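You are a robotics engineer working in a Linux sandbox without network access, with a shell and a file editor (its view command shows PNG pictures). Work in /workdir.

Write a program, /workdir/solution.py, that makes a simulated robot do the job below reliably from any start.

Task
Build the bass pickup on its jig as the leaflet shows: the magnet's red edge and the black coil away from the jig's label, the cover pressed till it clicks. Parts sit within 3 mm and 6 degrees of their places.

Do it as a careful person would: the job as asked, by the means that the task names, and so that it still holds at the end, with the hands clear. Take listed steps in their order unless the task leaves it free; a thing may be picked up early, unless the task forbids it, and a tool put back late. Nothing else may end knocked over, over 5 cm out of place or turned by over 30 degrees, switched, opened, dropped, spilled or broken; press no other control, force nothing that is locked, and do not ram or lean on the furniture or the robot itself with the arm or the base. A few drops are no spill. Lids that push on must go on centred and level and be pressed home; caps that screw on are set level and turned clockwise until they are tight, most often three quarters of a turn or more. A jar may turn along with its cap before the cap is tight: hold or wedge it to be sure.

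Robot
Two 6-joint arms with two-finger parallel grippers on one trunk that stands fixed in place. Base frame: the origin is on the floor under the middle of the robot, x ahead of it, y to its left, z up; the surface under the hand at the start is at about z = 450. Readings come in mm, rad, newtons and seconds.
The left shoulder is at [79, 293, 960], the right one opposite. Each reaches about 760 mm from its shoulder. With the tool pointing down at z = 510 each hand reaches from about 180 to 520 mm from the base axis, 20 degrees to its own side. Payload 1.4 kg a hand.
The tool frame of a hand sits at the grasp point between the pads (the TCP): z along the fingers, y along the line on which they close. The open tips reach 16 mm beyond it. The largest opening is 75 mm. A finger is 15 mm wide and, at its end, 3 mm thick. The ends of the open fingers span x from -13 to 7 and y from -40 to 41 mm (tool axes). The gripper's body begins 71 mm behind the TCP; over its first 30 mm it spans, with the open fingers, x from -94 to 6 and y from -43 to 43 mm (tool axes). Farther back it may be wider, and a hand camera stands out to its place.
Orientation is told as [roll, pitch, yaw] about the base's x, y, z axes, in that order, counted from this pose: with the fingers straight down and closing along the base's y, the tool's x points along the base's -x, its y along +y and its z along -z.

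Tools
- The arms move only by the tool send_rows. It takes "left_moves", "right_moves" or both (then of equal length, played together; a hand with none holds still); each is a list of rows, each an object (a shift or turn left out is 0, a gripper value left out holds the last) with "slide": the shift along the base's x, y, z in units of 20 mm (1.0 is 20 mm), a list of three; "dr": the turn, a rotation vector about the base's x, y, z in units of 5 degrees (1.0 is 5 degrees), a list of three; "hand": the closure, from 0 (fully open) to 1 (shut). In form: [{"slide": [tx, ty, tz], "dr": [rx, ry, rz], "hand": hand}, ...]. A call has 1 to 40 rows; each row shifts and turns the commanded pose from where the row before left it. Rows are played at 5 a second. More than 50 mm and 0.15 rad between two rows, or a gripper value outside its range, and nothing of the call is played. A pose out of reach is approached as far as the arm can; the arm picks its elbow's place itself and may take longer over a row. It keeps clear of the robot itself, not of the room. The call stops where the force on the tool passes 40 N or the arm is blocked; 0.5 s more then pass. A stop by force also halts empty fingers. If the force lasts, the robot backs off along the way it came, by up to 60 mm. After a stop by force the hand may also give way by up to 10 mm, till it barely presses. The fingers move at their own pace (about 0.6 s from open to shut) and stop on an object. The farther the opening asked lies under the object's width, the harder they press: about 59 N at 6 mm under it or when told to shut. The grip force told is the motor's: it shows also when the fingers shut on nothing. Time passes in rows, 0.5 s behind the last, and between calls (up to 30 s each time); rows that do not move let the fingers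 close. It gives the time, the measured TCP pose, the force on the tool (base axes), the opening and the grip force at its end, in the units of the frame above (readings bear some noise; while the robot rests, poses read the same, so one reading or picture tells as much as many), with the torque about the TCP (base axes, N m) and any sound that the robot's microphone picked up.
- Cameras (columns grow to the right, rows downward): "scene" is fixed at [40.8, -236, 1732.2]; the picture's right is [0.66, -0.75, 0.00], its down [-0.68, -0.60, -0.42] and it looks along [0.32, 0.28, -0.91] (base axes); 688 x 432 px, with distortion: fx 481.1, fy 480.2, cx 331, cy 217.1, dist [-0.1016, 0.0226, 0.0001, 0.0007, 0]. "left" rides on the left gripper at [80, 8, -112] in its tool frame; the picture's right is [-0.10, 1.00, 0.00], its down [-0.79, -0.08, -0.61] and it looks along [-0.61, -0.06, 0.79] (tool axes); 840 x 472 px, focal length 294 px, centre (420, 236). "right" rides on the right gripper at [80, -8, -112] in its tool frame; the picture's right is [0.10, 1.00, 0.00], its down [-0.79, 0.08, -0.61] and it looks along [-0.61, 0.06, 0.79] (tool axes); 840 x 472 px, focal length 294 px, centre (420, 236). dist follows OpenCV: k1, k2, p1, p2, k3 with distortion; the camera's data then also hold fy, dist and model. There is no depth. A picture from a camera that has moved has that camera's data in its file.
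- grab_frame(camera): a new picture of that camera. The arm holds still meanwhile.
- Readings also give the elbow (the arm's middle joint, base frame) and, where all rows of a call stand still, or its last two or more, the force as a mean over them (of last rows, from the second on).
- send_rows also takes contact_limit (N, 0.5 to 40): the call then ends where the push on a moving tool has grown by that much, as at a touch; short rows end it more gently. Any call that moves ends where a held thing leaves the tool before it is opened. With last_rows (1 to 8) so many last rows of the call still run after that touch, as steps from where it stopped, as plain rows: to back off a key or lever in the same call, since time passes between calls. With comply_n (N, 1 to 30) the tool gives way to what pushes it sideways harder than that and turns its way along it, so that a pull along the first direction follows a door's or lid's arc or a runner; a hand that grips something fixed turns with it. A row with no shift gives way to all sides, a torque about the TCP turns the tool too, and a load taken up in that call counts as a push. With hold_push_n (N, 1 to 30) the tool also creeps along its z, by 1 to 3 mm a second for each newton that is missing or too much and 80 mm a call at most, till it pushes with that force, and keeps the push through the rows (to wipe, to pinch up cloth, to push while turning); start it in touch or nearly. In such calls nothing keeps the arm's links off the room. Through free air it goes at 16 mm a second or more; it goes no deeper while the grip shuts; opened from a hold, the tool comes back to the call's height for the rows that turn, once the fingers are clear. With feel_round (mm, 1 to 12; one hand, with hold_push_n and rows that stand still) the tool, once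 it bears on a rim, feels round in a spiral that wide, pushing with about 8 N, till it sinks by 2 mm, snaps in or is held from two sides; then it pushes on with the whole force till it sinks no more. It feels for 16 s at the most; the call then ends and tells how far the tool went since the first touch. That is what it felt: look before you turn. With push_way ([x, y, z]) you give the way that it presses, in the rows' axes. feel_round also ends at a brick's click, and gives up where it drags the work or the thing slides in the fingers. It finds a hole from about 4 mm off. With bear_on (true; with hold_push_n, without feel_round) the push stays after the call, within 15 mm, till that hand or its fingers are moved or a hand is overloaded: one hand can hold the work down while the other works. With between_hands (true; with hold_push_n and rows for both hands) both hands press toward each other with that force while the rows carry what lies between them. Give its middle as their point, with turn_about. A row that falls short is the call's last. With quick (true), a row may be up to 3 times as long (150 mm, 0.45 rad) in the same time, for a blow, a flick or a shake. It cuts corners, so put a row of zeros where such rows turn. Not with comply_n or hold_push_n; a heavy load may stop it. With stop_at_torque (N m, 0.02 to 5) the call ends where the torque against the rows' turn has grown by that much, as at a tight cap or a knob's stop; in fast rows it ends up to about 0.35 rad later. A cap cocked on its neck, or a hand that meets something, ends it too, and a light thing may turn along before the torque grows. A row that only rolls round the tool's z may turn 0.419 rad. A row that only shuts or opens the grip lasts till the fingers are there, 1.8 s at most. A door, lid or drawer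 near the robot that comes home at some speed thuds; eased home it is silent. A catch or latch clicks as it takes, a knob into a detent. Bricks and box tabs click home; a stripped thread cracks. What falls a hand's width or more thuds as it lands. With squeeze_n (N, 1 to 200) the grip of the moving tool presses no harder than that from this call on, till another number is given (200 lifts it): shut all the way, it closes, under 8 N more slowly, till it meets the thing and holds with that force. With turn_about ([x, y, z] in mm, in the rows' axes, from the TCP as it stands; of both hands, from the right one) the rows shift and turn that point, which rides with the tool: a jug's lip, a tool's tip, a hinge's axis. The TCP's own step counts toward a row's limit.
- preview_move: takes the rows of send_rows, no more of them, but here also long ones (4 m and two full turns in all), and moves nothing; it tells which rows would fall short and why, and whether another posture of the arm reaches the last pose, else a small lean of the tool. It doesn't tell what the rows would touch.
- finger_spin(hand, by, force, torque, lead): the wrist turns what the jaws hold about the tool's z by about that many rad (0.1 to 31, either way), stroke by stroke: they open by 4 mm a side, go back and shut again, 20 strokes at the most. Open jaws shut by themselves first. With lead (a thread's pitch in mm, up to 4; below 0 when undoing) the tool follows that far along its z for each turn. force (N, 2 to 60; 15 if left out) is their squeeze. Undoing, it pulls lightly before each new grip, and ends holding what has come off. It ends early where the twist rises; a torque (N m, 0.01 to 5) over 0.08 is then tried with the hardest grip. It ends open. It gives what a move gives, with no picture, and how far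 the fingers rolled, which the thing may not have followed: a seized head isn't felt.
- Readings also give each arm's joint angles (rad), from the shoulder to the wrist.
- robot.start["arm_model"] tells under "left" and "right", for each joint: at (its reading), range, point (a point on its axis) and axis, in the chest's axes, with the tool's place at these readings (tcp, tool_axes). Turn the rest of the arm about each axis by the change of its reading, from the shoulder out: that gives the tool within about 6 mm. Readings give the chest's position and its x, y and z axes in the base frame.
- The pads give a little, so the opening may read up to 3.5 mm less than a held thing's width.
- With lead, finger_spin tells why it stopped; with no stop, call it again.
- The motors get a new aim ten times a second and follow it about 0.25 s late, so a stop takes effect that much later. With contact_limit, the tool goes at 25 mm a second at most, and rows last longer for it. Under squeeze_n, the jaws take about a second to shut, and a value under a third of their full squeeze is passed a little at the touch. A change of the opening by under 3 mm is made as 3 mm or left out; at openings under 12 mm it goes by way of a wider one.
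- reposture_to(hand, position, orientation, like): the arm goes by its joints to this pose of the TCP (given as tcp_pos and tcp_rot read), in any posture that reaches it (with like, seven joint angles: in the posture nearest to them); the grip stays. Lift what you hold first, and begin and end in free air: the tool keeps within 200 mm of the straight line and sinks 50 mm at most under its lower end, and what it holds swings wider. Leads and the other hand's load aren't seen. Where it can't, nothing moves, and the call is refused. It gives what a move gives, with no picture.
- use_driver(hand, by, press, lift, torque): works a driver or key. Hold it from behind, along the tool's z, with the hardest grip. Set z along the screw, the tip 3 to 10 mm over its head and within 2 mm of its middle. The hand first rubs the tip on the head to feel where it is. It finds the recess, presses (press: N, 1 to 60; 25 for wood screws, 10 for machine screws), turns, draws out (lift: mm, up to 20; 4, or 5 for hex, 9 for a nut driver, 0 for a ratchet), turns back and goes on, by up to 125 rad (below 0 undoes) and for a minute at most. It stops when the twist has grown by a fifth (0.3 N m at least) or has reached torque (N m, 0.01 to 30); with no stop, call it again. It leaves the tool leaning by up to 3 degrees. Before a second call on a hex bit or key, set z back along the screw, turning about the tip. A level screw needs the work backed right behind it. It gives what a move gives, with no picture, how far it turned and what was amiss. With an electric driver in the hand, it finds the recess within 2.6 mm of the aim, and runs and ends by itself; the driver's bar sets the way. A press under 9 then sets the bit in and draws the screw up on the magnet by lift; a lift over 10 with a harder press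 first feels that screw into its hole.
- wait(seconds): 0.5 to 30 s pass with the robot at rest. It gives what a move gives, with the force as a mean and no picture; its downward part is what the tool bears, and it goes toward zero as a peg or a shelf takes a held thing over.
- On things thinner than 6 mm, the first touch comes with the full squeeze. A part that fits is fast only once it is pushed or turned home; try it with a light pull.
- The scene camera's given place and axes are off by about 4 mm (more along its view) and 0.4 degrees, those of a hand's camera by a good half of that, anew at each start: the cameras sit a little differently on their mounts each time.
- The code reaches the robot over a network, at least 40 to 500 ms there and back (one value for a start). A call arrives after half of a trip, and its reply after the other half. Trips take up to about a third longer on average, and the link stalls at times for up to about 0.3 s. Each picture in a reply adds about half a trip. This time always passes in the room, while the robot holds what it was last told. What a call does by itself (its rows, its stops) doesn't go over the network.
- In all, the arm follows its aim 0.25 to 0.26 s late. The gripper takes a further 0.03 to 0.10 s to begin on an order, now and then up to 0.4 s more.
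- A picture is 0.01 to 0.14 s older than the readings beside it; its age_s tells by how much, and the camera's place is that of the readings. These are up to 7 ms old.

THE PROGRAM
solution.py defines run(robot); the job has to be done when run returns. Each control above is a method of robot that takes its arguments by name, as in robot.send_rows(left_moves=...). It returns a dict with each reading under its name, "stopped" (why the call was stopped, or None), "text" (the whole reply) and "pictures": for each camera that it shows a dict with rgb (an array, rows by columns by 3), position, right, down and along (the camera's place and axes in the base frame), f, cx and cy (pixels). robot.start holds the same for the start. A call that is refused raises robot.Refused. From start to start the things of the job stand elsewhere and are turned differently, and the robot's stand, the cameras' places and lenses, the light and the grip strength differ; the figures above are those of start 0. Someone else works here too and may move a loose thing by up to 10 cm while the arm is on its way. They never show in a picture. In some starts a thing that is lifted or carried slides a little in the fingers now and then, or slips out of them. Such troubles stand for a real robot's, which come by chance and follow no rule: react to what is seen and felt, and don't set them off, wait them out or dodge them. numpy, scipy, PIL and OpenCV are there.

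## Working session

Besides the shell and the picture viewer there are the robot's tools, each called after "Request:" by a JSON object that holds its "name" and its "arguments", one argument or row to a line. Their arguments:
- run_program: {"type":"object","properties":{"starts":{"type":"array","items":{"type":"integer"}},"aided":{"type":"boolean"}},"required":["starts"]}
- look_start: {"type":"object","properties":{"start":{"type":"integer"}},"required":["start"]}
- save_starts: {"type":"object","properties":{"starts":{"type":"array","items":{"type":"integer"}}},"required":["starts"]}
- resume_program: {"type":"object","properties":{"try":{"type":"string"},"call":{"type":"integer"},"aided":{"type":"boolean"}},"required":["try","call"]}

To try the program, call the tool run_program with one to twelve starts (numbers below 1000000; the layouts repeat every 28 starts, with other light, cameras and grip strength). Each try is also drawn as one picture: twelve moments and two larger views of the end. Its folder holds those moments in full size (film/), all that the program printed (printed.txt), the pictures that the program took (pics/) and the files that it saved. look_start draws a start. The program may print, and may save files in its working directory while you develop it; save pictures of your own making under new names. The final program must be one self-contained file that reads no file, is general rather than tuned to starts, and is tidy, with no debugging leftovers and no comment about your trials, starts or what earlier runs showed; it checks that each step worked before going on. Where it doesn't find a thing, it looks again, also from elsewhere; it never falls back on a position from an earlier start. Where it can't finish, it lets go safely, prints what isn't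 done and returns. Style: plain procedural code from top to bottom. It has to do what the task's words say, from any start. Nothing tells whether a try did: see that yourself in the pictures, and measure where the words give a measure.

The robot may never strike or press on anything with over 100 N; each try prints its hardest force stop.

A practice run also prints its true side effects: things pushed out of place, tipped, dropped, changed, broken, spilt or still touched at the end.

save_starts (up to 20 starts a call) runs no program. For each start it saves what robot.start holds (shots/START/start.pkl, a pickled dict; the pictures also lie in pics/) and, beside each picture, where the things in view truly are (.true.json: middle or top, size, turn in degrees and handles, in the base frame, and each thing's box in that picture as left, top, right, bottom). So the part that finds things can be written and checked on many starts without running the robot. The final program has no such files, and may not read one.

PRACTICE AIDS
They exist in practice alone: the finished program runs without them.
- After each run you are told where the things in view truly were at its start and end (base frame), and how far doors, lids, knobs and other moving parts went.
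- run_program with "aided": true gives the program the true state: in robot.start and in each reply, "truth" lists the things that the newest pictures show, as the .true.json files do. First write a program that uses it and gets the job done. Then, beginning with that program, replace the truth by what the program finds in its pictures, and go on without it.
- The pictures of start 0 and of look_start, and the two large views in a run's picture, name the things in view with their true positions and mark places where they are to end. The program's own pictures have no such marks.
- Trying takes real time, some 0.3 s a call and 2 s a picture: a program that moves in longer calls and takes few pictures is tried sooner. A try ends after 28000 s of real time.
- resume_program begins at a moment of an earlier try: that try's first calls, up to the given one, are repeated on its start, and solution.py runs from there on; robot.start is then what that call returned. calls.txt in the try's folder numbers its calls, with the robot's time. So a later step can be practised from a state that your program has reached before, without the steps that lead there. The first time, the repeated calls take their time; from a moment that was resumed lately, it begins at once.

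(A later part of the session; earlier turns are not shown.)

```bash
cd /workdir && wc -l src/*.py && cat src/a_head.py src/b_arm.py
```

```text
   80 src/a_head.py
  329 src/b_arm.py
  116 src/c_shapes.py
  268 src/d_vision.py
  407 src/e_find.py
  234 src/f_plan.py
  321 src/g_act.py
  123 src/h_job.py
 1878 total
"""Builds the bass pickup on its jig, guided by the two hand cameras.

Lengths are in mm, angles in rad, poses are 4x4 matrices in the base frame.
A part's own frame lies in the middle of its underside, x along its length.
"""
import cv2
import numpy as np
from scipy import fft
from scipy.linalg import block_diag
from scipy.spatial.transform import Rotation

inv = np.linalg.inv
norm = np.linalg.norm
rad = np.radians
RNG = np.random.default_rng(0)
UP = np.array([0.0, 0.0, 1.0])
BENCH_Z = 740.0
SIDE = {"left": 1, "right": -1}

JOB = {}      # the robot, its last reply and the progress of the work
ARMS = {}     # per hand: command, readings and calibration
THINGS = {}   # per name: shape and pose of all that has been found


# ---------------------------------------------------------------- geometry

def shift(x=0.0, y=0.0, z=0.0):
    pose = np.eye(4)
    pose[:3, 3] = x, y, z
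    return pose


def spin(axis, angle):
    """Rotation about the x (0), y (1) or z (2) axis; angle may be an array."""
    pose = np.tile(np.eye(4), np.shape(angle) + (1, 1))
    i, j = (axis + 1) % 3, (axis + 2) % 3
    pose[..., i, i] = pose[..., j, j] = np.cos(angle)
    pose[..., j, i] = np.sin(angle)
    pose[..., i, j] = -np.sin(angle)
    return pose


def twist_pose(twist):
    """Pose (or poses) from a shift and a rotation vector."""
    twist = np.asarray(twist, float)
    pose = np.tile(np.eye(4), twist.shape[:-1] + (1, 1))
    pose[..., :3, :3] = Rotation.from_rotvec(twist[..., 3:]).as_matrix()
    pose[..., :3, 3] = twist[..., :3]
    return pose


def pose_twist(pose):
    return np.r_[pose[:3, 3], Rotation.from_matrix(pose[:3, :3]).as_rotvec()]


def twist_map(pose):
    """The matrix that turns twists in the pose's own frame into twists in the frame that it is given in."""
    turn = pose[:3, :3]
    return np.block([[turn, np.cross(pose[:3, 3], turn.T).T], [0 * turn, turn]])


def carry(pose, points):
    """Points of a pose's frame in the frame that it is given in; a stack of poses gives a stack of them."""
    points = np.asarray(points, float) @ np.swapaxes(pose[..., :3, :3], -1, -2)
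    return points + (pose[:3, 3] if pose.ndim == 2 else pose[..., None, :3, 3])


def heading(pose):
    return np.arctan2(pose[1, 0], pose[0, 0])


def on_bench(x, y, yaw=0.0, height=0.0):
    return shift(x, y, BENCH_Z + height) @ spin(2, yaw)


def spread(mm, degrees):
    """Covariance of a pose from its standard deviations (one or three each)."""
    return np.diag(np.r_[np.ones(3) * mm, rad(np.ones(3) * degrees)] ** 2)


# ---------------------------------------------------------------- the arms

SHOULDER_OUT, UPPER_ARM, FOREARM, WRIST_LINK = 20.0, 264.0, (245.0, 60.0), 74.0
WRIST_TO_TCP = np.array([44.0, 0.0, 166.3])
JOINT_LOW = np.array([-2.58, -1.535, 0.035, -1.535, 0.035, -2.059])
JOINT_HIGH = np.array([2.58, 2.059, 3.054, 1.535, 3.106, 2.059])
POINTING_DOWN = np.diag([-1.0, 1.0, -1.0, 1.0])
FULL_OPENING = 75.0

FRICTION = rad([0.4, 0.5, 1.0, 1.25, 1.1, 0.8])       # how far a moving joint trails its command
LOAD_FRICTION = rad([0.0, 0.125, 0.0, 0.0, 0.0, 0.0])  # and how much more for each N m
DROOP = rad([0.0, 0.1, 0.3, 0.0, 0.0, 0.0])           # middle of that band
BACKLASH = rad([0.065, 0.0, 0.0, 0.0, 0.065, 0.03])   # reading minus link, by the side that is driven
FLEX = np.array([0.12, 0.04, 0.04, 0.04, 0.05, 0.05])
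STIFFNESS = np.array([80, 80, 80, 10, 10, 10])        # N m for each rad of command beyond the joint
RESTING = rad([0.2, -0.1, -0.3, 0.0, 0.37, 0.3])      # command less reading at which a joint does not creep
PULSE = np.array([1.8, 1.55, 1.5, 1.25, 1.4, 1.25])   # the shortest pulse that moves a joint, in units of its friction
STEERED = np.array([0, 1, 0, 1, 1, 1])                # the joints that make fine corrections
WRIST = np.array([0, 0, 0, 1, 1, 1])

# An arm's errors: six each of joint offsets, sag under load, camera mount and root.
USUAL_ERRORS = np.r_[np.zeros(6), rad([0, 0.06, 0.03, 0.45, 0.75, 0]), np.zeros(6), 0, 0, -1.5, 0, rad(-0.7), 0]
ERROR_SPREAD = np.r_[rad([2, 1, 1, 2.5, 2, 2]), rad([0.001, 0.06, 0.12, 0.3, 0.4, 0.001]),
                     2.2, 2.2, 2.8, rad([0.3, 0.3, 0.3]), 3, 2, 3, rad([0.25, 0.5, 0.001])]


def arm_root(hand, as_read=False):
    return ARMS[hand]["root"] @ twist_pose(ARMS[hand]["errors"][18:] * (not as_read))


def arm_chain(hand, q, as_read=False):
    """Tool pose at joint angles q (or a stack of them), with a point on each joint's axis and the axis."""
    side, q = SIDE[hand], np.transpose(q)
    links = ((arm_root(hand, as_read), 2, q[0]),
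             (shift(SHOULDER_OUT), 1, q[1]),
             (shift(z=UPPER_ARM), 1, q[2] - np.pi / 2),
             (shift(FOREARM[0], 0, FOREARM[1]), 1, q[3]),
             (shift(WRIST_LINK), 2, side * (q[4] - np.pi / 2)),
             (np.eye(4), 0, q[5]))
    pose, points, axes = np.eye(4), [], []
    for link, axis, angle in links:
        pose = pose @ link @ spin(axis, angle)
        points.append(pose[..., :3, 3])
        axes.append(pose[..., :3, axis])
    axes[4] = axes[4] * side
    return pose @ spin(1, np.pi / 2) @ shift(*WRIST_TO_TCP), np.array(points), np.array(axes)


def tool_at(hand, q, as_read=False):
    return arm_chain(hand, q, as_read)[0]


def joints_for(hand, pose, as_read=False):
    """Joint angles for one tool pose or a stack of them; NaN where out of reach."""
    pose = inv(arm_root(hand, as_read)) @ pose
    turn = pose[..., :3, :3]
    wrist = pose[..., :3, 3] - turn @ WRIST_TO_TCP
    swing = np.arctan2(wrist[..., 1], wrist[..., 0])
    local = spin(2, -swing)[..., :3, :3] @ turn
    sideways = np.arcsin(np.clip(local[..., 1, 2], -1, 1))
    pitch = np.arctan2(-local[..., 2, 2], local[..., 0, 2])
    rest = (spin(2, -sideways) @ spin(1, -pitch))[..., :3, :3] @ local
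    roll = np.arctan2(rest[..., 2, 1], rest[..., 1, 1])
    out = np.hypot(wrist[..., 0], wrist[..., 1]) - SHOULDER_OUT - WRIST_LINK * np.cos(pitch)
    up = wrist[..., 2] + WRIST_LINK * np.sin(pitch)
    span = np.hypot(out, up)
    cosine = (UPPER_ARM ** 2 + span ** 2 - norm(FOREARM) ** 2) / (2 * UPPER_ARM * span)
    shoulder = np.arctan2(out, up) - np.arccos(np.where(abs(cosine) <= 1, cosine, np.nan))
    forearm = np.arctan2(FOREARM[1], FOREARM[0]) - np.arctan2(
        up - UPPER_ARM * np.cos(shoulder), out - UPPER_ARM * np.sin(shoulder))
    return np.stack([swing, shoulder, forearm - shoulder + np.pi / 2, pitch - forearm,
                     np.pi / 2 + SIDE[hand] * sideways, roll], -1)


def joint_room(q):
    """Angle left to the nearest joint limit or to the stretched elbow; -1 out of reach."""
    room = np.minimum(q - JOINT_LOW, JOINT_HIGH - q).min(-1)
    return np.nan_to_num(np.minimum(room, (q[..., 2] - 0.45) / 2), nan=-1.0)


def gravity_load(hand, q):
    """Weight moment on each joint, in N m."""
    pose, points, axes = arm_chain(hand, q)
    masses = ((1, 1.4, (points[1] + points[2]) / 2), (2, 1.0, (points[2] + points[3]) / 2),
              (3, 0.45, points[4]), (5, 0.8, carry(pose, [-35, 0, -100])))
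    load = np.zeros(6)
    for joint, mass, centre in masses:
        moment = np.cross(centre - points[:joint + 1], -0.00981 * mass * UP)
        load[:joint + 1] += (moment * axes[:joint + 1]).sum(1)
    return load


def joint_error(hand, q):
    """True joint angles less those that are read, as far as calibrated."""
    errors = ARMS[hand]["errors"]
    return errors[:6] + errors[6:12] * gravity_load(hand, q)


def pose_as_read(hand, tools):
    """What the robot would read with its tool truly at this pose, or at a stack of them."""
    return tool_at(hand, joints_for(hand, tools) - joint_error(hand, ARMS[hand]["q"]), True)


def pose_from(position, angles):
    """A tool pose from the way in which the robot tells it."""
    pose = shift(*position)
    pose[:3, :3] = Rotation.from_euler("xyz", angles).as_matrix()
    return pose @ POINTING_DOWN


def friction(hand, q):
    return FRICTION + LOAD_FRICTION * abs(gravity_load(hand, q))


def read_joints(reply, hand):
    """The joint angles as read, refined by the tool's position, which is told more finely."""
    q = np.delete(reply[hand + "_joint angles"], 2) * [-SIDE[hand], 1, 1, 1, 1, -SIDE[hand]]
    tool, points, axes = arm_chain(hand, q, True)
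    return q + np.linalg.pinv(np.cross(axes, tool[:3, 3] - points).T) @ (reply[hand + "_tcp_pos"] - tool[:3, 3])


def listen(reply):
    JOB["clicked"] |= any(sound in reply["text"] for sound in ("click", "snap"))


def take_readings(reply):
    """Stores each arm's joint angles, freed of the give between motor and link."""
    JOB["reply"] = reply
    listen(reply)
    for hand, arm in ARMS.items():
        q = read_joints(reply, hand)
        lead = arm["command"] - q
        arm["q"] = q - BACKLASH * np.tanh(lead / (0.1 * FRICTION)) - FLEX * lead
        arm["opening"] = reply[hand + "_opening"]


def true_joints(hand):
    arm = ARMS[hand]
    return arm["q"] + joint_error(hand, arm["q"]) + arm["bias"]


def tool_pose(hand):
    return tool_at(hand, true_joints(hand))


def set_up(robot):
    JOB.clear()
    THINGS.clear()
    JOB.update(robot=robot, held=None, clicked=False, misses=[], setbacks=0, let_go={})
    start = robot.start
    for hand in SIDE:
        points = np.array(start["arm_model"][hand]["point"]) + start["chest position"]
        ARMS[hand] = {"root": shift(points[0, 0], points[0, 1], points[1, 2]), "errors": USUAL_ERRORS,
                      "bias": np.zeros(6), "pulse": np.tile(PULSE, (2, 1))}
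        ARMS[hand]["command"] = read_joints(start, hand)
        tool = pose_from(start[hand + "_tcp_pos"], start[hand + "_tcp_rot"])
        ARMS[hand]["mount"] = inv(tool) @ camera_pose(start["pictures"][hand])
    take_readings(start)
    for hand in SIDE:
        reset_command(hand)


# ---------------------------------------------------------------- motion

def row_between(first, second):
    """The row from one pose to another, in the steps of 0.1 mm and 0.01 degrees in which rows are played."""
    turn = Rotation.from_matrix(second[:3, :3] @ first[:3, :3].T).as_rotvec(degrees=True)
    return {"slide": ((second - first)[:3, 3].round(1) / 20).tolist(), "dr": (turn.round(2) / 5).tolist()}


def after_row(pose, row):
    turned = twist_pose(np.r_[0, 0, 0, rad(row["dr"]) * 5]) @ pose
    turned[:3, 3] = pose[:3, 3] + np.array(row["slide"]) * 20
    return turned


def row_size(row):
    """A row's length as a share of the longest that is played."""
    return max(norm(row["slide"]) * 20 / 49, rad(norm(row["dr"]) * 5) / 0.147)


def reset_command(hand):
    """Where the arm's command is not known, sets it to a pose just above where the arm stands."""
    arm, reply = ARMS[hand], JOB["reply"]
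    position, angles = np.array(reply[hand + "_tcp_pos"]), reply[hand + "_tcp_rot"]
    try:
        reply = JOB["robot"].reposture_to(hand=hand, position=(position + 3 * UP).tolist(), orientation=list(angles))
        position = position + 3 * UP
    except JOB["robot"].Refused:
        pass
    arm["sent"] = pose_from(position, angles)
    q = joints_for(hand, arm["sent"], True)
    arm["rest"] = arm["command"] = np.where(np.isnan(q), read_joints(reply, hand), q)
    take_readings(reply)


def play(hand, commands, opening=None):
    """Sends joint commands, in one row each or as many as it takes. Tells whether all were played."""
    arm = ARMS[hand]
    steps, last = [], arm["command"]
    for command in commands:
        command = np.clip(command, JOINT_LOW + 0.01, JOINT_HIGH - 0.01)
        command[2] = max(command[2], 0.36)
        count = 1 + int(1.1 * row_size(row_between(tool_at(hand, last), tool_at(hand, command))))
        steps += list(np.linspace(last, command, count + 1)[1:])
        last = command
    for first in range(0, len(steps), 40):
        rows = []
        for command in steps[first:first + 40]:
            rows.append(row_between(arm["sent"], tool_at(hand, command, True)))
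            arm.update(command=command, sent=after_row(arm["sent"], rows[-1]))
        if opening is not None:
            rows[0]["hand"] = float(np.clip(1 - opening / FULL_OPENING, 0, 1))
        reply = JOB["robot"].send_rows(**{hand + "_moves": rows})
        take_readings(reply)
        if reply["stopped"] or "out of reach" in reply["text"]:
            reset_command(hand)
            return False
    return True


def set_fingers(hand, opening):
    play(hand, [ARMS[hand]["command"]] * 6, opening)


def follow(hand, path, opening=None):
    """Moves along true joint angles, leading each joint by its friction, and lets the joints rest."""
    arm = ARMS[hand]
    if np.isnan(path).any():
        return False
    path = np.array([arm["q"]] + [q - joint_error(hand, q) - arm["bias"] for q in path])
    leads = np.clip(np.diff(path, axis=0) * len(path) / rad(0.3), -1, 1) * friction(hand, path[-1])
    commands = [path[0] - DROOP + 0.9 * leads[0]] + list(path[1:] - DROOP + leads)
    arm["rest"] = path[-1] + RESTING
    return play(hand, commands + [commands[-1]] * 2 + [(commands[-1] + arm["rest"]) / 2, arm["rest"]], opening)


def slide_to(hand, pose, step=3.0):
    """Moves the tool along a straight line, by about step mm a row."""
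    here = tool_pose(hand)
    way = pose_twist(inv(here) @ pose)
    count = 2 + int((norm(way[:3]) + 100 * norm(way[3:])) / step)
    return follow(hand, joints_for(hand, here @ twist_pose(np.linspace(0, 1, count + 1)[1:, None] * way)))


def nudge(hand, change):
    """Turns joints by fractions of a degree with one short pulse, and learns how strong a pulse they need."""
    arm = ARMS[hand]
    before, way, band = arm["q"], np.sign(change), friction(hand, arm["q"])
    index = (way > 0).astype(int), np.arange(6)
    pulse = before + way * (arm["pulse"][index] * band + 2.2 * abs(change)) - DROOP
    rest = np.where(way, before + change / 2 + RESTING, arm["rest"])
    play(hand, [np.where(way, pulse, rest), rest, rest])
    arm["rest"] = np.where(way, arm["q"] + RESTING, arm["rest"])
    arm["pulse"][index] += np.clip(way * (change - (arm["q"] - before)) / band, -0.12, 0.12)
    arm["pulse"] = np.clip(arm["pulse"], PULSE - 0.5, PULSE + 0.9)


def work_frame():
    """What is being steered, in the tool's frame: the held thing, or else the fingertips."""
    return JOB["held"]["grip"] if JOB["held"] else shift(z=FINGER_TIP)


def work_pose(hand):
    return tool_pose(hand) @ work_frame()


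def joint_effects(hand, q):
    """How the work frame moves with each joint: along x, y and z, and about the upright."""
    tool, points, axes = arm_chain(hand, q)
    return np.c_[np.cross(axes, (tool @ work_frame())[:3, 3] - points), axes[:, 2]]


def dip(hand, depth):
    """Lowers the work frame, or raises it, by the shoulder alone. Tells whether it went that far."""
    arm, way = ARMS[hand], np.sign(depth)
    goal, per_mm = work_pose(hand)[2, 3] - depth, -1 / joint_effects(hand, true_joints(hand))[1, 2]
    command = arm["rest"].copy()
    command[1] = arm["q"][1] - DROOP[1] + 0.6 * way * friction(hand, arm["q"])[1]
    for _ in range(int(abs(depth) / 1.5) + 9):
        command[1] += 1.5 * way * per_mm
        if not play(hand, np.linspace(arm["command"], command, 3)[1:]):
            return False
        arrived = way * (work_pose(hand)[2, 3] - goal) < 0
        if arrived:
            break
    command[1] = arm["q"][1] + RESTING[1]
    arm["rest"] = command
    play(hand, np.linspace(arm["command"], command, 4)[1:])
    return arrived


def draw(hand, way):
    """Draws the work frame sideways by the wrist alone, which then goes on pulling at what has stopped it."""
    arm = ARMS[hand]
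    change = np.linalg.solve(joint_effects(hand, true_joints(hand))[3:, [0, 1, 3]].T, np.r_[way[:2], 0])
    arm["rest"] = arm["rest"].copy()
    arm["rest"][3:] = arm["q"][3:] + change + np.sign(change) * FRICTION[3:]
    play(hand, np.linspace(arm["command"], arm["rest"], 9)[1:])


def press(hand, force):
    """Pushes straight down, harder and harder, until just after a click or up to the force; then lets up."""
    arm = ARMS[hand]
    start, rest = work_pose(hand), arm["rest"]
    for push in np.arange(4, force + 1, 3):
        heard = JOB["clicked"]
        torques = -push / 1000 * joint_effects(hand, true_joints(hand))[:, 2]
        lead = torques / STIFFNESS
        command = rest + lead + np.clip(lead, -FRICTION, FRICTION) * (abs(torques) > 1)
        if not play(hand, list(np.linspace(arm["command"], command, 4)[1:]) + [command]):
            return
        if heard and push > 15 or norm((work_pose(hand) - start)[:2, 3]) > 8:
            break
    play(hand, np.linspace(arm["command"], rest, 7)[1:])


def hand_pose(x, y, z, yaw, lean):
    """Tool pose whose camera looks toward yaw, the hand leaning back by lean."""
    return shift(x, y, z) @ spin(2, yaw) @ spin(1, -lean) @ POINTING_DOWN


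def camera_pose(picture):
    axes = np.array([picture["right"], picture["down"], picture["along"]]).T
    pose = shift(*picture["position"])
    pose[:3, :3] = Rotation.from_matrix(axes).as_matrix()
    return pose
```

```bash
cd /workdir && cat src/c_shapes.py src/d_vision.py
```

```text
# ---------------------------------------------------------------- shapes
# Edges are rows of a point and a direction, boxes rows of two corners,
# posts rows of x, y, foot, top and radius.

def line(start, end, step=3.0):
    start, end = np.array(start, float), np.array(end, float)
    count = max(2, int(norm(end - start) / step))
    share = (np.arange(count)[:, None] + 1) / (count + 1)
    return np.hstack([start + share * (end - start), np.tile((end - start) / norm(end - start), (count, 1))])


def arc(x, y, z, radius, first=0.0, last=2 * np.pi, step=2.2):
    count = max(2, int(radius * (last - first) / step + 2.5))
    angle = first + (np.arange(count) + 0.5) / count * (last - first)
    c, s = np.cos(angle), np.sin(angle)
    return np.c_[x + radius * c, y + radius * s, np.full(count, z), -s, c, np.zeros(count)]


def outline(half_x, half_y, z, corner=0.0, x=0.0, y=0.0):
    a, b = half_x - corner, half_y - corner
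    edges = [line((x - a, y + s * half_y, z), (x + a, y + s * half_y, z)) for s in (-1, 1)]
    edges += [line((x + s * half_x, y - b, z), (x + s * half_x, y + b, z), 2.0) for s in (-1, 1)]
    if corner > 2:
        edges += [arc(x + i * a, y + j * b, z, corner, k * np.pi / 2, (k + 1) * np.pi / 2)
                  for k, (i, j) in enumerate(((1, 1), (-1, 1), (-1, -1), (1, -1)))]
    return np.vstack(edges)


def block_edges(half_x, half_y, foot, top, x=0.0, y=0.0):
    uprights = [line((x + i * half_x, y + j * half_y, foot), (x + i * half_x, y + j * half_y, top))
                for i in (-1, 1) for j in (-1, 1) if top - foot > 5]
    return np.vstack([outline(half_x, half_y, z, 0, x, y) for z in (foot, top)] + uprights)


def box(half_x, half_y, foot, top, x=0.0, y=0.0):
    return [x - half_x, y - half_y, foot, x + half_x, y + half_y, top]


def box_corners(boxes, margin=0.0):
    boxes = np.array(boxes, float) + np.repeat([-margin, margin], 3)
    return boxes[:, [[i, j, k] for i in (0, 3) for j in (1, 4) for k in (2, 5)]]


def shape_of(edges, boxes, posts=()):
    boxes = np.array(boxes, float)
    return {"edges": np.vstack(edges), "boxes": boxes, "posts": list(posts),
            "size": boxes[:, 3:].max(0)}


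def on_edge(shape):
    """The shape of a part that stands on one of its long sides."""
    _, half_y, top = shape["size"]
    pose = shift(0, top / 2, half_y) @ spin(0, np.pi / 2)
    corners = carry(pose, box_corners(shape["boxes"]))
    return shape_of([np.c_[carry(pose, shape["edges"][:, :3]), shape["edges"][:, 3:] @ pose[:3, :3].T]],
                    np.c_[corners.min(1), corners.max(1)])


POLE_RADIUS, POLE_HEIGHT = 4.8, 25.0
POLE_HOLES = (-28.5, -9.5, 9.5, 28.5)
BOTH = (-1, 1)
NO_EDGES = np.zeros((0, 6))

SHAPES = {
    "jig": shape_of(
        [block_edges(85, 45, 0, 16)] + [arc(i * 76.5, j * 36.5, 17, 3.4) for i in BOTH for j in BOTH],
        [box(85, 45, 0, 16)], [(i * 57, 0, 16, 24, 2) for i in BOTH]),
    "plate": shape_of(
        [block_edges(50, 28, 0, 2.5)] + [block_edges(7, 13, 0, 2.5, x=i * 57) for i in BOTH]
        + [arc(i * 57, 0, 2.5, 2.4) for i in BOTH] + [block_edges(44, 3, 2.5, 10.5, y=j * 21) for j in BOTH],
        [box(50.1, 28, 0, 2.6), box(64, 13, 0, 2.6)] + [box(44, 3, 2.5, 10.5, y=j * 21) for j in BOTH]
        + [box(2.5, 1.5, 2.5, 6, i * 19, j * 9) for i in BOTH for j in BOTH]
        + [box(1.3, 1.3, 2.5, 18, i * 40, j * 12) for i in BOTH for j in BOTH],
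        [(i * 40, j * 12, 3.5, 16, 2) for i in BOTH for j in BOTH]),
    "magnet": shape_of([block_edges(36, 6.5, 0, 8), line((-36, 2, 8), (36, 2, 8))], [box(36, 6.5, 0, 8)]),
    "coil": shape_of(
        [outline(45, 11.5, z, 6.5) for z in (0, 12)] + [arc(x, 0, 12, 4.9) for x in POLE_HOLES]
        + [arc(i * 40, 0, 12, 2.2) for i in BOTH],
        [box(45, 5, 0, 12), box(38.5, 11.5, 0, 12), box(43, 9.5, 0, 12)]),
    "pole": shape_of([NO_EDGES], [box(POLE_RADIUS, POLE_RADIUS, 0, POLE_HEIGHT)],
                     [(0, 0, 0, POLE_HEIGHT, POLE_RADIUS)]),
    "cover": shape_of(
        [outline(50, 28, z, 2) for z in (0, 23)] + [arc(x, j * 12, 23, 5.5) for x in POLE_HOLES for j in BOTH],
        [box(50, 28, 0, 23)]),
    "ring": shape_of(
        [outline(66, 37, z, 4) for z in (0, 11)] + [block_edges(50.5, 28.5, 0, 11)]
        + [arc(i * 57, 0, 11, 2.5) for i in BOTH],
        [box(7.75, 37, 0, 11, x=i * 58.25) for i in BOTH] + [box(66, 4.25, 0, 11, y=j * 32.75) for j in BOTH]),
    "rack": shape_of(
        [outline(68, 34, 12), outline(80, 34, 0)] + [outline(6, 34, 4, x=i * 74) for i in BOTH]
        + [arc(i * 74, 0, 5, 3.2) for i in BOTH] + [arc(x, j * 20, 12, 5.1) for x in (-54, -18, 18, 54) for j in BOTH],
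        [box(68, 34, 0, 12), box(80, 34, 0, 4)]),
    "rest": shape_of(
        [block_edges(5, 30, 0, 8, x=i * 30) for i in BOTH] + [outline(25, 6, 4)],
        [box(5, 30, 0, 8, x=i * 30) for i in BOTH] + [box(26, 6, 0, 4)]),
    "leaflet": shape_of([NO_EDGES], [box(5, 400, 0, 330, x=5)]),
}
SHAPES.update({kind + " on edge": on_edge(SHAPES[kind]) for kind in ("magnet", "coil", "cover")})

# How parts are gripped: points between the fingertips, the fingers' heading there, the width, a cost.
GRIPS = {
    "plate": [(x, 0, 4.5, 0, 48, (x / 22) ** 2) for x in (-32, -20, -10, 0, 10, 20, 32)]
    + [(x, j * 21, 5.5, 0, 6, 1 + (x / 22) ** 2) for x in (-29, -8, 0, 8, 29) for j in BOTH],
    "magnet": [(x, 0, 2, 0, 13, (x / 14) ** 2) for x in (-28, -19, -10, -4, 0, 4, 10, 19, 28)],
    "coil": [(x, 0, z, 0, 23, (x / 22) ** 2 + z / 10) for x in (-32, -20, -10, 0, 10, 20, 32) for z in (2.5, 7)],
    "pole": [(0, 0, 14.5, 0, 2 * POLE_RADIUS, 0)],
    "cover": [(x, 0, z, 0, 56, (x / 22) ** 2 + z / 10) for x in (-36, -22, -10, 0, 10, 22, 36) for z in (7, 15)],
    "ring": [(x, j * 32.75, z, 0, 8.5, (x / 22) ** 2 + z / 10)
             for x in (-36, -22, -10, 0, 10, 22, 36) for j in BOTH for z in (2, 6)]
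    + [(i * 58.25, y, 2, np.pi / 2, 15.5, 1 + (y / 22) ** 2) for i in BOTH for y in (-14, 0, 14)],
    "magnet on edge": [(x, 0, 5, 0, 8, (x / 22) ** 2) for x in (-20, -10, 0, 10, 20)],
    "coil on edge": [(x, 0, 12, 0, 12, (x / 22) ** 2) for x in (-20, -10, 0, 10, 20)],
    "cover on edge": [(x, 0, 44, 0, 23, (x / 22) ** 2) for x in (-20, -10, 0, 10, 20)],
}


# ---------------------------------------------------------------- pictures

FINGER_TIP = 16.0
FINGER_PROFILE = np.array([   # along the tool's z: front edge, back edge, thickness
    [15.9, 5.7, -4.5, 2.9], [0.0, 6.0, -18.6, 5.5], [-14.0, 6.0, -33.0, 8.3],
    [-30.0, 6.5, -50.0, 14.5], [-48.0, 6.5, -90.0, 22.0], [-66.0, 6.5, -94.0, 24.0]])
VIEW_SPREAD = rad([0.07, 0.08, 0.1, 0.12, 0.12, 0.12])
COARSE, MEDIUM, FINE = 5.6, 2.8, 1.4   # blurs of the edge maps, in pixels


def camera_mount(hand):
    return ARMS[hand]["mount"] @ twist_pose(ARMS[hand]["errors"][12:18])


def place_view(view):
    hand = view["hand"]
    view["joints"] = view["q"] + joint_error(hand, view["q"]) + view["bias"]
    view["tool"] = tool_at(hand, view["joints"])
    view["pose"] = view["tool"] @ camera_mount(hand)


def make_view(hand, picture):
    """A picture with the camera's pose and a mask of the pixels that the gripper leaves free."""
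    arm = ARMS[hand]
    view = {"hand": hand, "q": arm["q"], "bias": arm["bias"], "opening": arm["opening"], "f": picture["f"],
            "centre": np.array([picture["cx"], picture["cy"]]) - 0.5, "rgb": picture["rgb"], "image": picture["rgb"]}
    place_view(view)
    z, front, back, thickness = FINGER_PROFILE.T
    hulls = [[(x, j * y, depth) for x, y, depth in ((8, 26, -66), (7, 43, -71), (-40, 45, -90), (30, 22, -110))
              for j in BOTH]]
    hulls += [[(x[k], j * (view["opening"] / 2 + out * thickness[k]), z[k])
               for k in (n, n + 1) for x in (front, back) for out in (0, 1)]
              for n in range(len(z) - 1) for j in BOTH]
    covered = np.zeros(view["rgb"].shape[:2], np.uint8)
    for hull in hulls:
        pixels = project(view, carry(view["tool"], hull))
        cv2.fillConvexPoly(covered, cv2.convexHull(np.round(pixels).astype(np.int32)), 1)
    view["free"] = cv2.dilate(covered, np.ones((5, 5))) == 0
    view["free"][[0, 1, -2, -1]] = view["free"][:, [0, 1, -2, -1]] = False
    return view


def project(view, points):
    local = (points - view["pose"][:3, 3]) @ view["pose"][:3, :3]
    return local[..., :2] / np.maximum(local[..., 2:], 1.0) * view["f"] + view["centre"]


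def sample(image, pixels, *more):
    """Nearest pixels of an image; those outside give its border."""
    columns = np.clip(pixels[..., 0] + 0.5, 0, image.shape[1] - 1).astype(int)
    rows = np.clip(pixels[..., 1] + 0.5, 0, image.shape[0] - 1).astype(int)
    return image[(rows, columns) + more]


def behind_boxes(points, eye, boxes, margin):
    """Which points are hidden from the eye by boxes that are grown by the margin."""
    way = 1 / (eye - points + 1e-9)[:, None]
    first = (boxes[:, :3] - margin - points[:, None]) * way
    second = (boxes[:, 3:] + margin - points[:, None]) * way
    enter, leave = np.minimum(first, second).max(2), np.maximum(first, second).min(2)
    return (leave > np.maximum(enter, 0)).any(1)


def facing_edges(shape, eye):
    """The shape's edges and the contours of its posts, as seen from a point of its frame."""
    edges = [shape["edges"]]
    for x, y, foot, top, radius in shape["posts"]:
        toward = np.arctan2(eye[1] - y, eye[0] - x)
        wide = np.arccos(min(radius / np.hypot(eye[0] - x, eye[1] - y), 1))
        for angle in (toward - wide, toward + wide):
            spot = x + radius * np.cos(angle), y + radius * np.sin(angle)
            edges.append(line(spot + (foot + 1,), spot + (top - 1,), 1.5))
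        if radius == POLE_RADIUS:
            for z, inward, open_end in ((foot, 1, eye[2] < foot), (top, -1, eye[2] > top)):
                edges.append(arc(x, y, z, radius - 0.9) if open_end else
                             arc(x, y, z + 0.6 * inward, radius - 0.2, toward - wide, toward + wide))
            return np.vstack(edges)
    edges = np.vstack(edges)
    return edges[~behind_boxes(edges[:, :3], eye, shape["boxes"], -0.03)]


def in_sight(view, points, but=None):
    """Which points are in the picture and hidden by nothing that is known."""
    clear = sample(view["free"], project(view, points))
    for thing in THINGS.values():
        if thing is not but and clear.any():
            inward = inv(thing["pose"])
            clear[clear] = ~behind_boxes(carry(inward, points[clear]), carry(inward, view["pose"][:3, 3]),
                                         thing["shape"]["boxes"], 0.3)
    return clear


def visible_edges(view, thing):
    edges = facing_edges(thing["shape"], carry(inv(thing["pose"]), view["pose"][:3, 3]))
    return edges[in_sight(view, carry(thing["pose"], edges[:, :3]), thing)]


def edge_geometry(view, pose, edges):
    """Pixels and normals of edge points, and how far they move across for a twist of the pose."""
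    relative = inv(view["pose"]) @ pose
    points, ways = carry(relative, edges[:, :3]), edges[:, 3:] @ relative[:3, :3].T
    rays = points[:, :2] / points[:, 2:]
    along = ways[:, :2] - rays * ways[:, 2:]
    normals = along[:, ::-1] * [-1, 1] / (norm(along, axis=1)[:, None] + 1e-9)
    slope = np.c_[normals, -(normals * rays).sum(1)] * view["f"] / points[:, 2:] @ relative[:3, :3]
    return rays * view["f"] + view["centre"], normals, np.c_[slope, np.cross(edges[:, :3], slope)]


def nearest_edges(image, pixels, normals, reach):
    """Distance along each normal to the picture's edge, and the edge's contrast."""
    steps = np.arange(-reach - 1.5, reach + 1.6, 0.5)
    spots = pixels[:, None] + steps[:, None] * normals[:, None]
    profile = 0
    for aside in (-1, 0, 1):
        at = (spots + aside * normals[:, None, ::-1] * [1, -1]).astype(np.float32)
        profile = profile + cv2.remap(image, at[..., 0], at[..., 1], cv2.INTER_CUBIC) / 3
    change = norm((profile[:, 4:] - profile[:, :-4]).reshape(len(pixels), len(steps) - 4, -1), axis=2)
    before, middle, after = change[:, :-2], change[:, 1:-1], change[:, 2:]
    peaks = np.where((middle >= after) & (middle > before), middle, 0)
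    best = (np.sqrt(peaks) * np.exp(-(steps[3:-3] / reach) ** 2)).argmax(1)
    a, b, c = (part[np.arange(len(pixels)), best] for part in (before, middle, after))
    fine = 0.25 * np.clip((a - c) / (a - 2 * b + c - 1e-9), -1, 1)
    return steps[3:-3][best] + fine, peaks[np.arange(len(pixels)), best]


def edge_equations(view, pose, edges, reach):
    """Linear equations that would bring the edges onto those of the picture."""
    pixels, normals, slopes = edge_geometry(view, pose, edges)
    offsets, contrast = nearest_edges(view["image"], pixels, normals, reach)
    return slopes, offsets, contrast ** 2 / (contrast ** 2 + 20 ** 2)


def normal_equations(equations, twist, reach):
    slopes, offsets, weights = equations
    scale = max(0.45, reach / 3.5)
    weights = weights / (1 + ((offsets - slopes @ twist) / scale) ** 2) ** 2 / (3 * scale) ** 2
    return (slopes.T * weights) @ slopes, slopes.T @ (weights * offsets)


def camera_twists(view, pose):
    """How a thing at this pose seems to move with each joint, the camera's mount and the arm's root."""
    inward = inv(pose)
    _, points, axes = arm_chain(view["hand"], view["joints"])
    points, axes = carry(inward, points), axes @ inward[:3, :3].T
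    return (-np.c_[np.cross(points, axes), axes].T, -twist_map(inward @ view["pose"]),
            -twist_map(inward @ arm_root(view["hand"])))


def finger_edges(opening):
    """The contours of the open fingers' ends that the camera sees, in the tool frame."""
    z, front, back, thickness = FINGER_PROFILE[:3].T
    edges = []
    for j in BOTH:
        inner, outer = j * opening / 2, j * (opening / 2 + thickness)
        edges += [line((front[k], outer[k], z[k]), (front[k + 1], outer[k + 1], z[k + 1]), 1.5) for k in (0, 1)]
        edges.append(line((front[0], inner, z[0]), (front[0], outer[0], z[0]), 0.3))
        edges.append(line((back[0], inner, z[0]), (back[1], inner, z[1]), 1.5))
    return np.vstack(edges)


def adjust(views, things, reaches, calibrate=False, looseness=1.0):
    """Fits the poses of things and views, and if asked both arms' errors, to the pictures' edges."""
    for reach in reaches:
        arms = list(ARMS.values())
        known = [np.diag((ERROR_SPREAD * (1 if calibrate else 1e-4)) ** -2.0) for _ in arms]
        known += [np.diag((VIEW_SPREAD * looseness) ** -2.0) for _ in views]
        known += [inv(thing["spread"]) for thing in things]
        away = np.concatenate([(arm["errors"] - USUAL_ERRORS) * calibrate for arm in arms]
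                              + [view["bias"] for view in views]
                              + [pose_twist(inv(thing["prior"]) @ thing["pose"]) for thing in things])
        pairs = []
        for v, view in enumerate(views):
            errors = 24 * list(ARMS).index(view["hand"]) + np.arange(24)
            load = gravity_load(view["hand"], view["q"])
            if calibrate and view["opening"] > 60:
                pairs.append((edge_equations(view, view["tool"], finger_edges(view["opening"]), reach + 2),
                              errors[12:18], camera_twists(view, view["tool"])[1]))
            for t, thing in enumerate(things):
                edges = visible_edges(view, thing)
                if len(edges) > 12:
                    joints, mount, root = camera_twists(view, thing["pose"])
                    columns = np.r_[errors, 48 + 6 * v + np.arange(6), 48 + 6 * (len(views) + t) + np.arange(6)]
                    pairs.append((edge_equations(view, thing["pose"], edges, reach), columns,
                                  np.hstack([joints, joints * load, mount, root, joints, np.eye(6)])))
        prior, step = block_diag(*known), 0 * away
        for _ in range(4):
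            matrix, vector = prior.copy(), -prior @ away
            for equations, columns, chain in pairs:
                part, pull = normal_equations(equations, chain @ step[columns], reach)
                matrix[np.ix_(columns, columns)] += chain.T @ part @ chain
                vector[columns] += chain.T @ pull
            step = np.linalg.solve(matrix, vector)
        for arm, change in zip(arms, step[:48].reshape(2, 24)):
            arm["errors"] = arm["errors"] + change * calibrate
        changes = step[48:].reshape(-1, 6)
        for view, change in zip(views, changes):
            view["bias"] = view["bias"] + change
            place_view(view)
        for thing, change in zip(things, changes[len(views):]):
            thing["pose"] = thing["pose"] @ twist_pose(change)


def edge_maps(view):
    """For each blur, how near each spot lies to an edge of each of eight directions, from 0 to 255."""
    if "maps" not in view:
        logs = cv2.GaussianBlur(np.log(view["rgb"] + np.float32(25)), (0, 0), 0.8)
        across, down = cv2.Sobel(logs, -1, 1, 0, scale=0.125), cv2.Sobel(logs, -1, 0, 1, scale=0.125)
        a, b = (cv2.transform(square, np.ones((1, 3))) for square in (across ** 2 - down ** 2, 2 * across * down))
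        slope, angle = np.sqrt(np.hypot(a, b)), np.arctan2(b, a) / 2
        rows, columns = np.indices(slope.shape, np.float32)
        beside = [cv2.remap(slope, columns + s * np.cos(angle), rows + s * np.sin(angle), cv2.INTER_LINEAR)
                  for s in (-1, 1, -3, 3)]
        power = np.maximum(slope - np.minimum(*beside[2:]), 0) ** 2
        strength = 255 * power / (power + 0.02 ** 2) * (view["free"] & (slope >= np.maximum(*beside[:2])))
        ridge = strength > 1
        apart = abs((angle[ridge, None] / np.pi * 8 - np.arange(8, dtype=np.float32) + 4) % 8 - 4)
        shares = strength[ridge, None] * np.clip(1.6 - 1.25 * apart, 0, 1)
        view["maps"], view["edges"] = {}, strength.astype(np.uint8)
        for blur in (COARSE, MEDIUM, FINE):
            cells = np.zeros([int(size / blur) + 1 for size in slope.shape] + [8], np.float32)
            np.add.at(cells, tuple(((index[ridge] + 0.5) / blur).astype(int) for index in (rows, columns)), shares)
            view["maps"][blur] = np.minimum(cv2.GaussianBlur(cells, (0, 0), 0.95) * (2.6 / blur), 255).astype(np.uint8)
    return view["maps"]


def edge_support(view, poses, edges, blur):
    """For each of many poses, the sum of the picture's support for the edge points, each from 0 to 1."""
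    if len(poses) > 1000:
        return np.hstack([edge_support(view, half, edges, blur) for half in np.array_split(poses, 2)])
    relative = (inv(view["pose"]) @ poses)[:, :3].transpose(1, 0, 2).astype(np.float32)
    edges = edges.T.astype(np.float32)
    points, ways = relative[..., :3] @ edges[:3] + relative[..., 3:], relative[..., :3] @ edges[3:]
    rays = points[:2] / points[2]
    along = ways[:2] - rays * ways[2]
    bins = (np.arctan2(along[0], -along[1]) * (8 / np.pi) + 8.5).astype(np.int8) % 8
    cells = rays * (view["f"] / blur) + np.float32((view["centre"] + 0.5) / blur - 0.5)[:, None, None]
    return sample(edge_maps(view)[blur], cells.transpose(1, 2, 0), bins).sum(1) / 255


def search(views, thing, covariance, blurs=(COARSE, MEDIUM, FINE), count=2500, keep=40):
    """Random search for the thing's pose. Gives the best twist and the share of edges it explains."""
    seen = [(view, visible_edges(view, thing)) for view in views]
    seen = [(view, edges[::1 + len(edges) * len(seen) // 300]) for view, edges in seen if len(edges) > 12]
    if not seen:
        return np.zeros(6), 0.0
    slopes = np.vstack([edge_geometry(view, thing["pose"], edges)[2] for view, edges in seen])
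    stiffness = inv(covariance)
    twists = RNG.normal(size=(count, 6)) @ np.linalg.cholesky(covariance).T
    twists[0] = 0
    for blur in np.repeat(blurs, 3):
        poses = thing["pose"] @ twist_pose(twists)
        scores = sum(edge_support(view, poses, edges, blur) for view, edges in seen) / len(slopes)
        order = np.argsort(0.003 * (twists @ stiffness * twists).sum(1) - scores)[:keep]
        best = twists[order]
        scatter = np.linalg.cholesky(inv(slopes.T @ slopes / len(slopes) * 4 / blur ** 2 + 6 * stiffness))
        twists = np.vstack([best, np.repeat(best, 15, 0) + RNG.normal(size=(15 * len(best), 6)) @ scatter.T])
    return best[0], scores[order[0]]


def align_view(view, thing, looseness):
    """Corrects the view's pose by a search for a thing whose place is known."""
    joints = camera_twists(view, thing["pose"])[0]
    twist, score = search([view], thing, (joints * (VIEW_SPREAD * looseness) ** 2) @ joints.T)
    if score > 0.35:
        view["bias"] = view["bias"] + np.linalg.solve(joints, twist)
        place_view(view)
```

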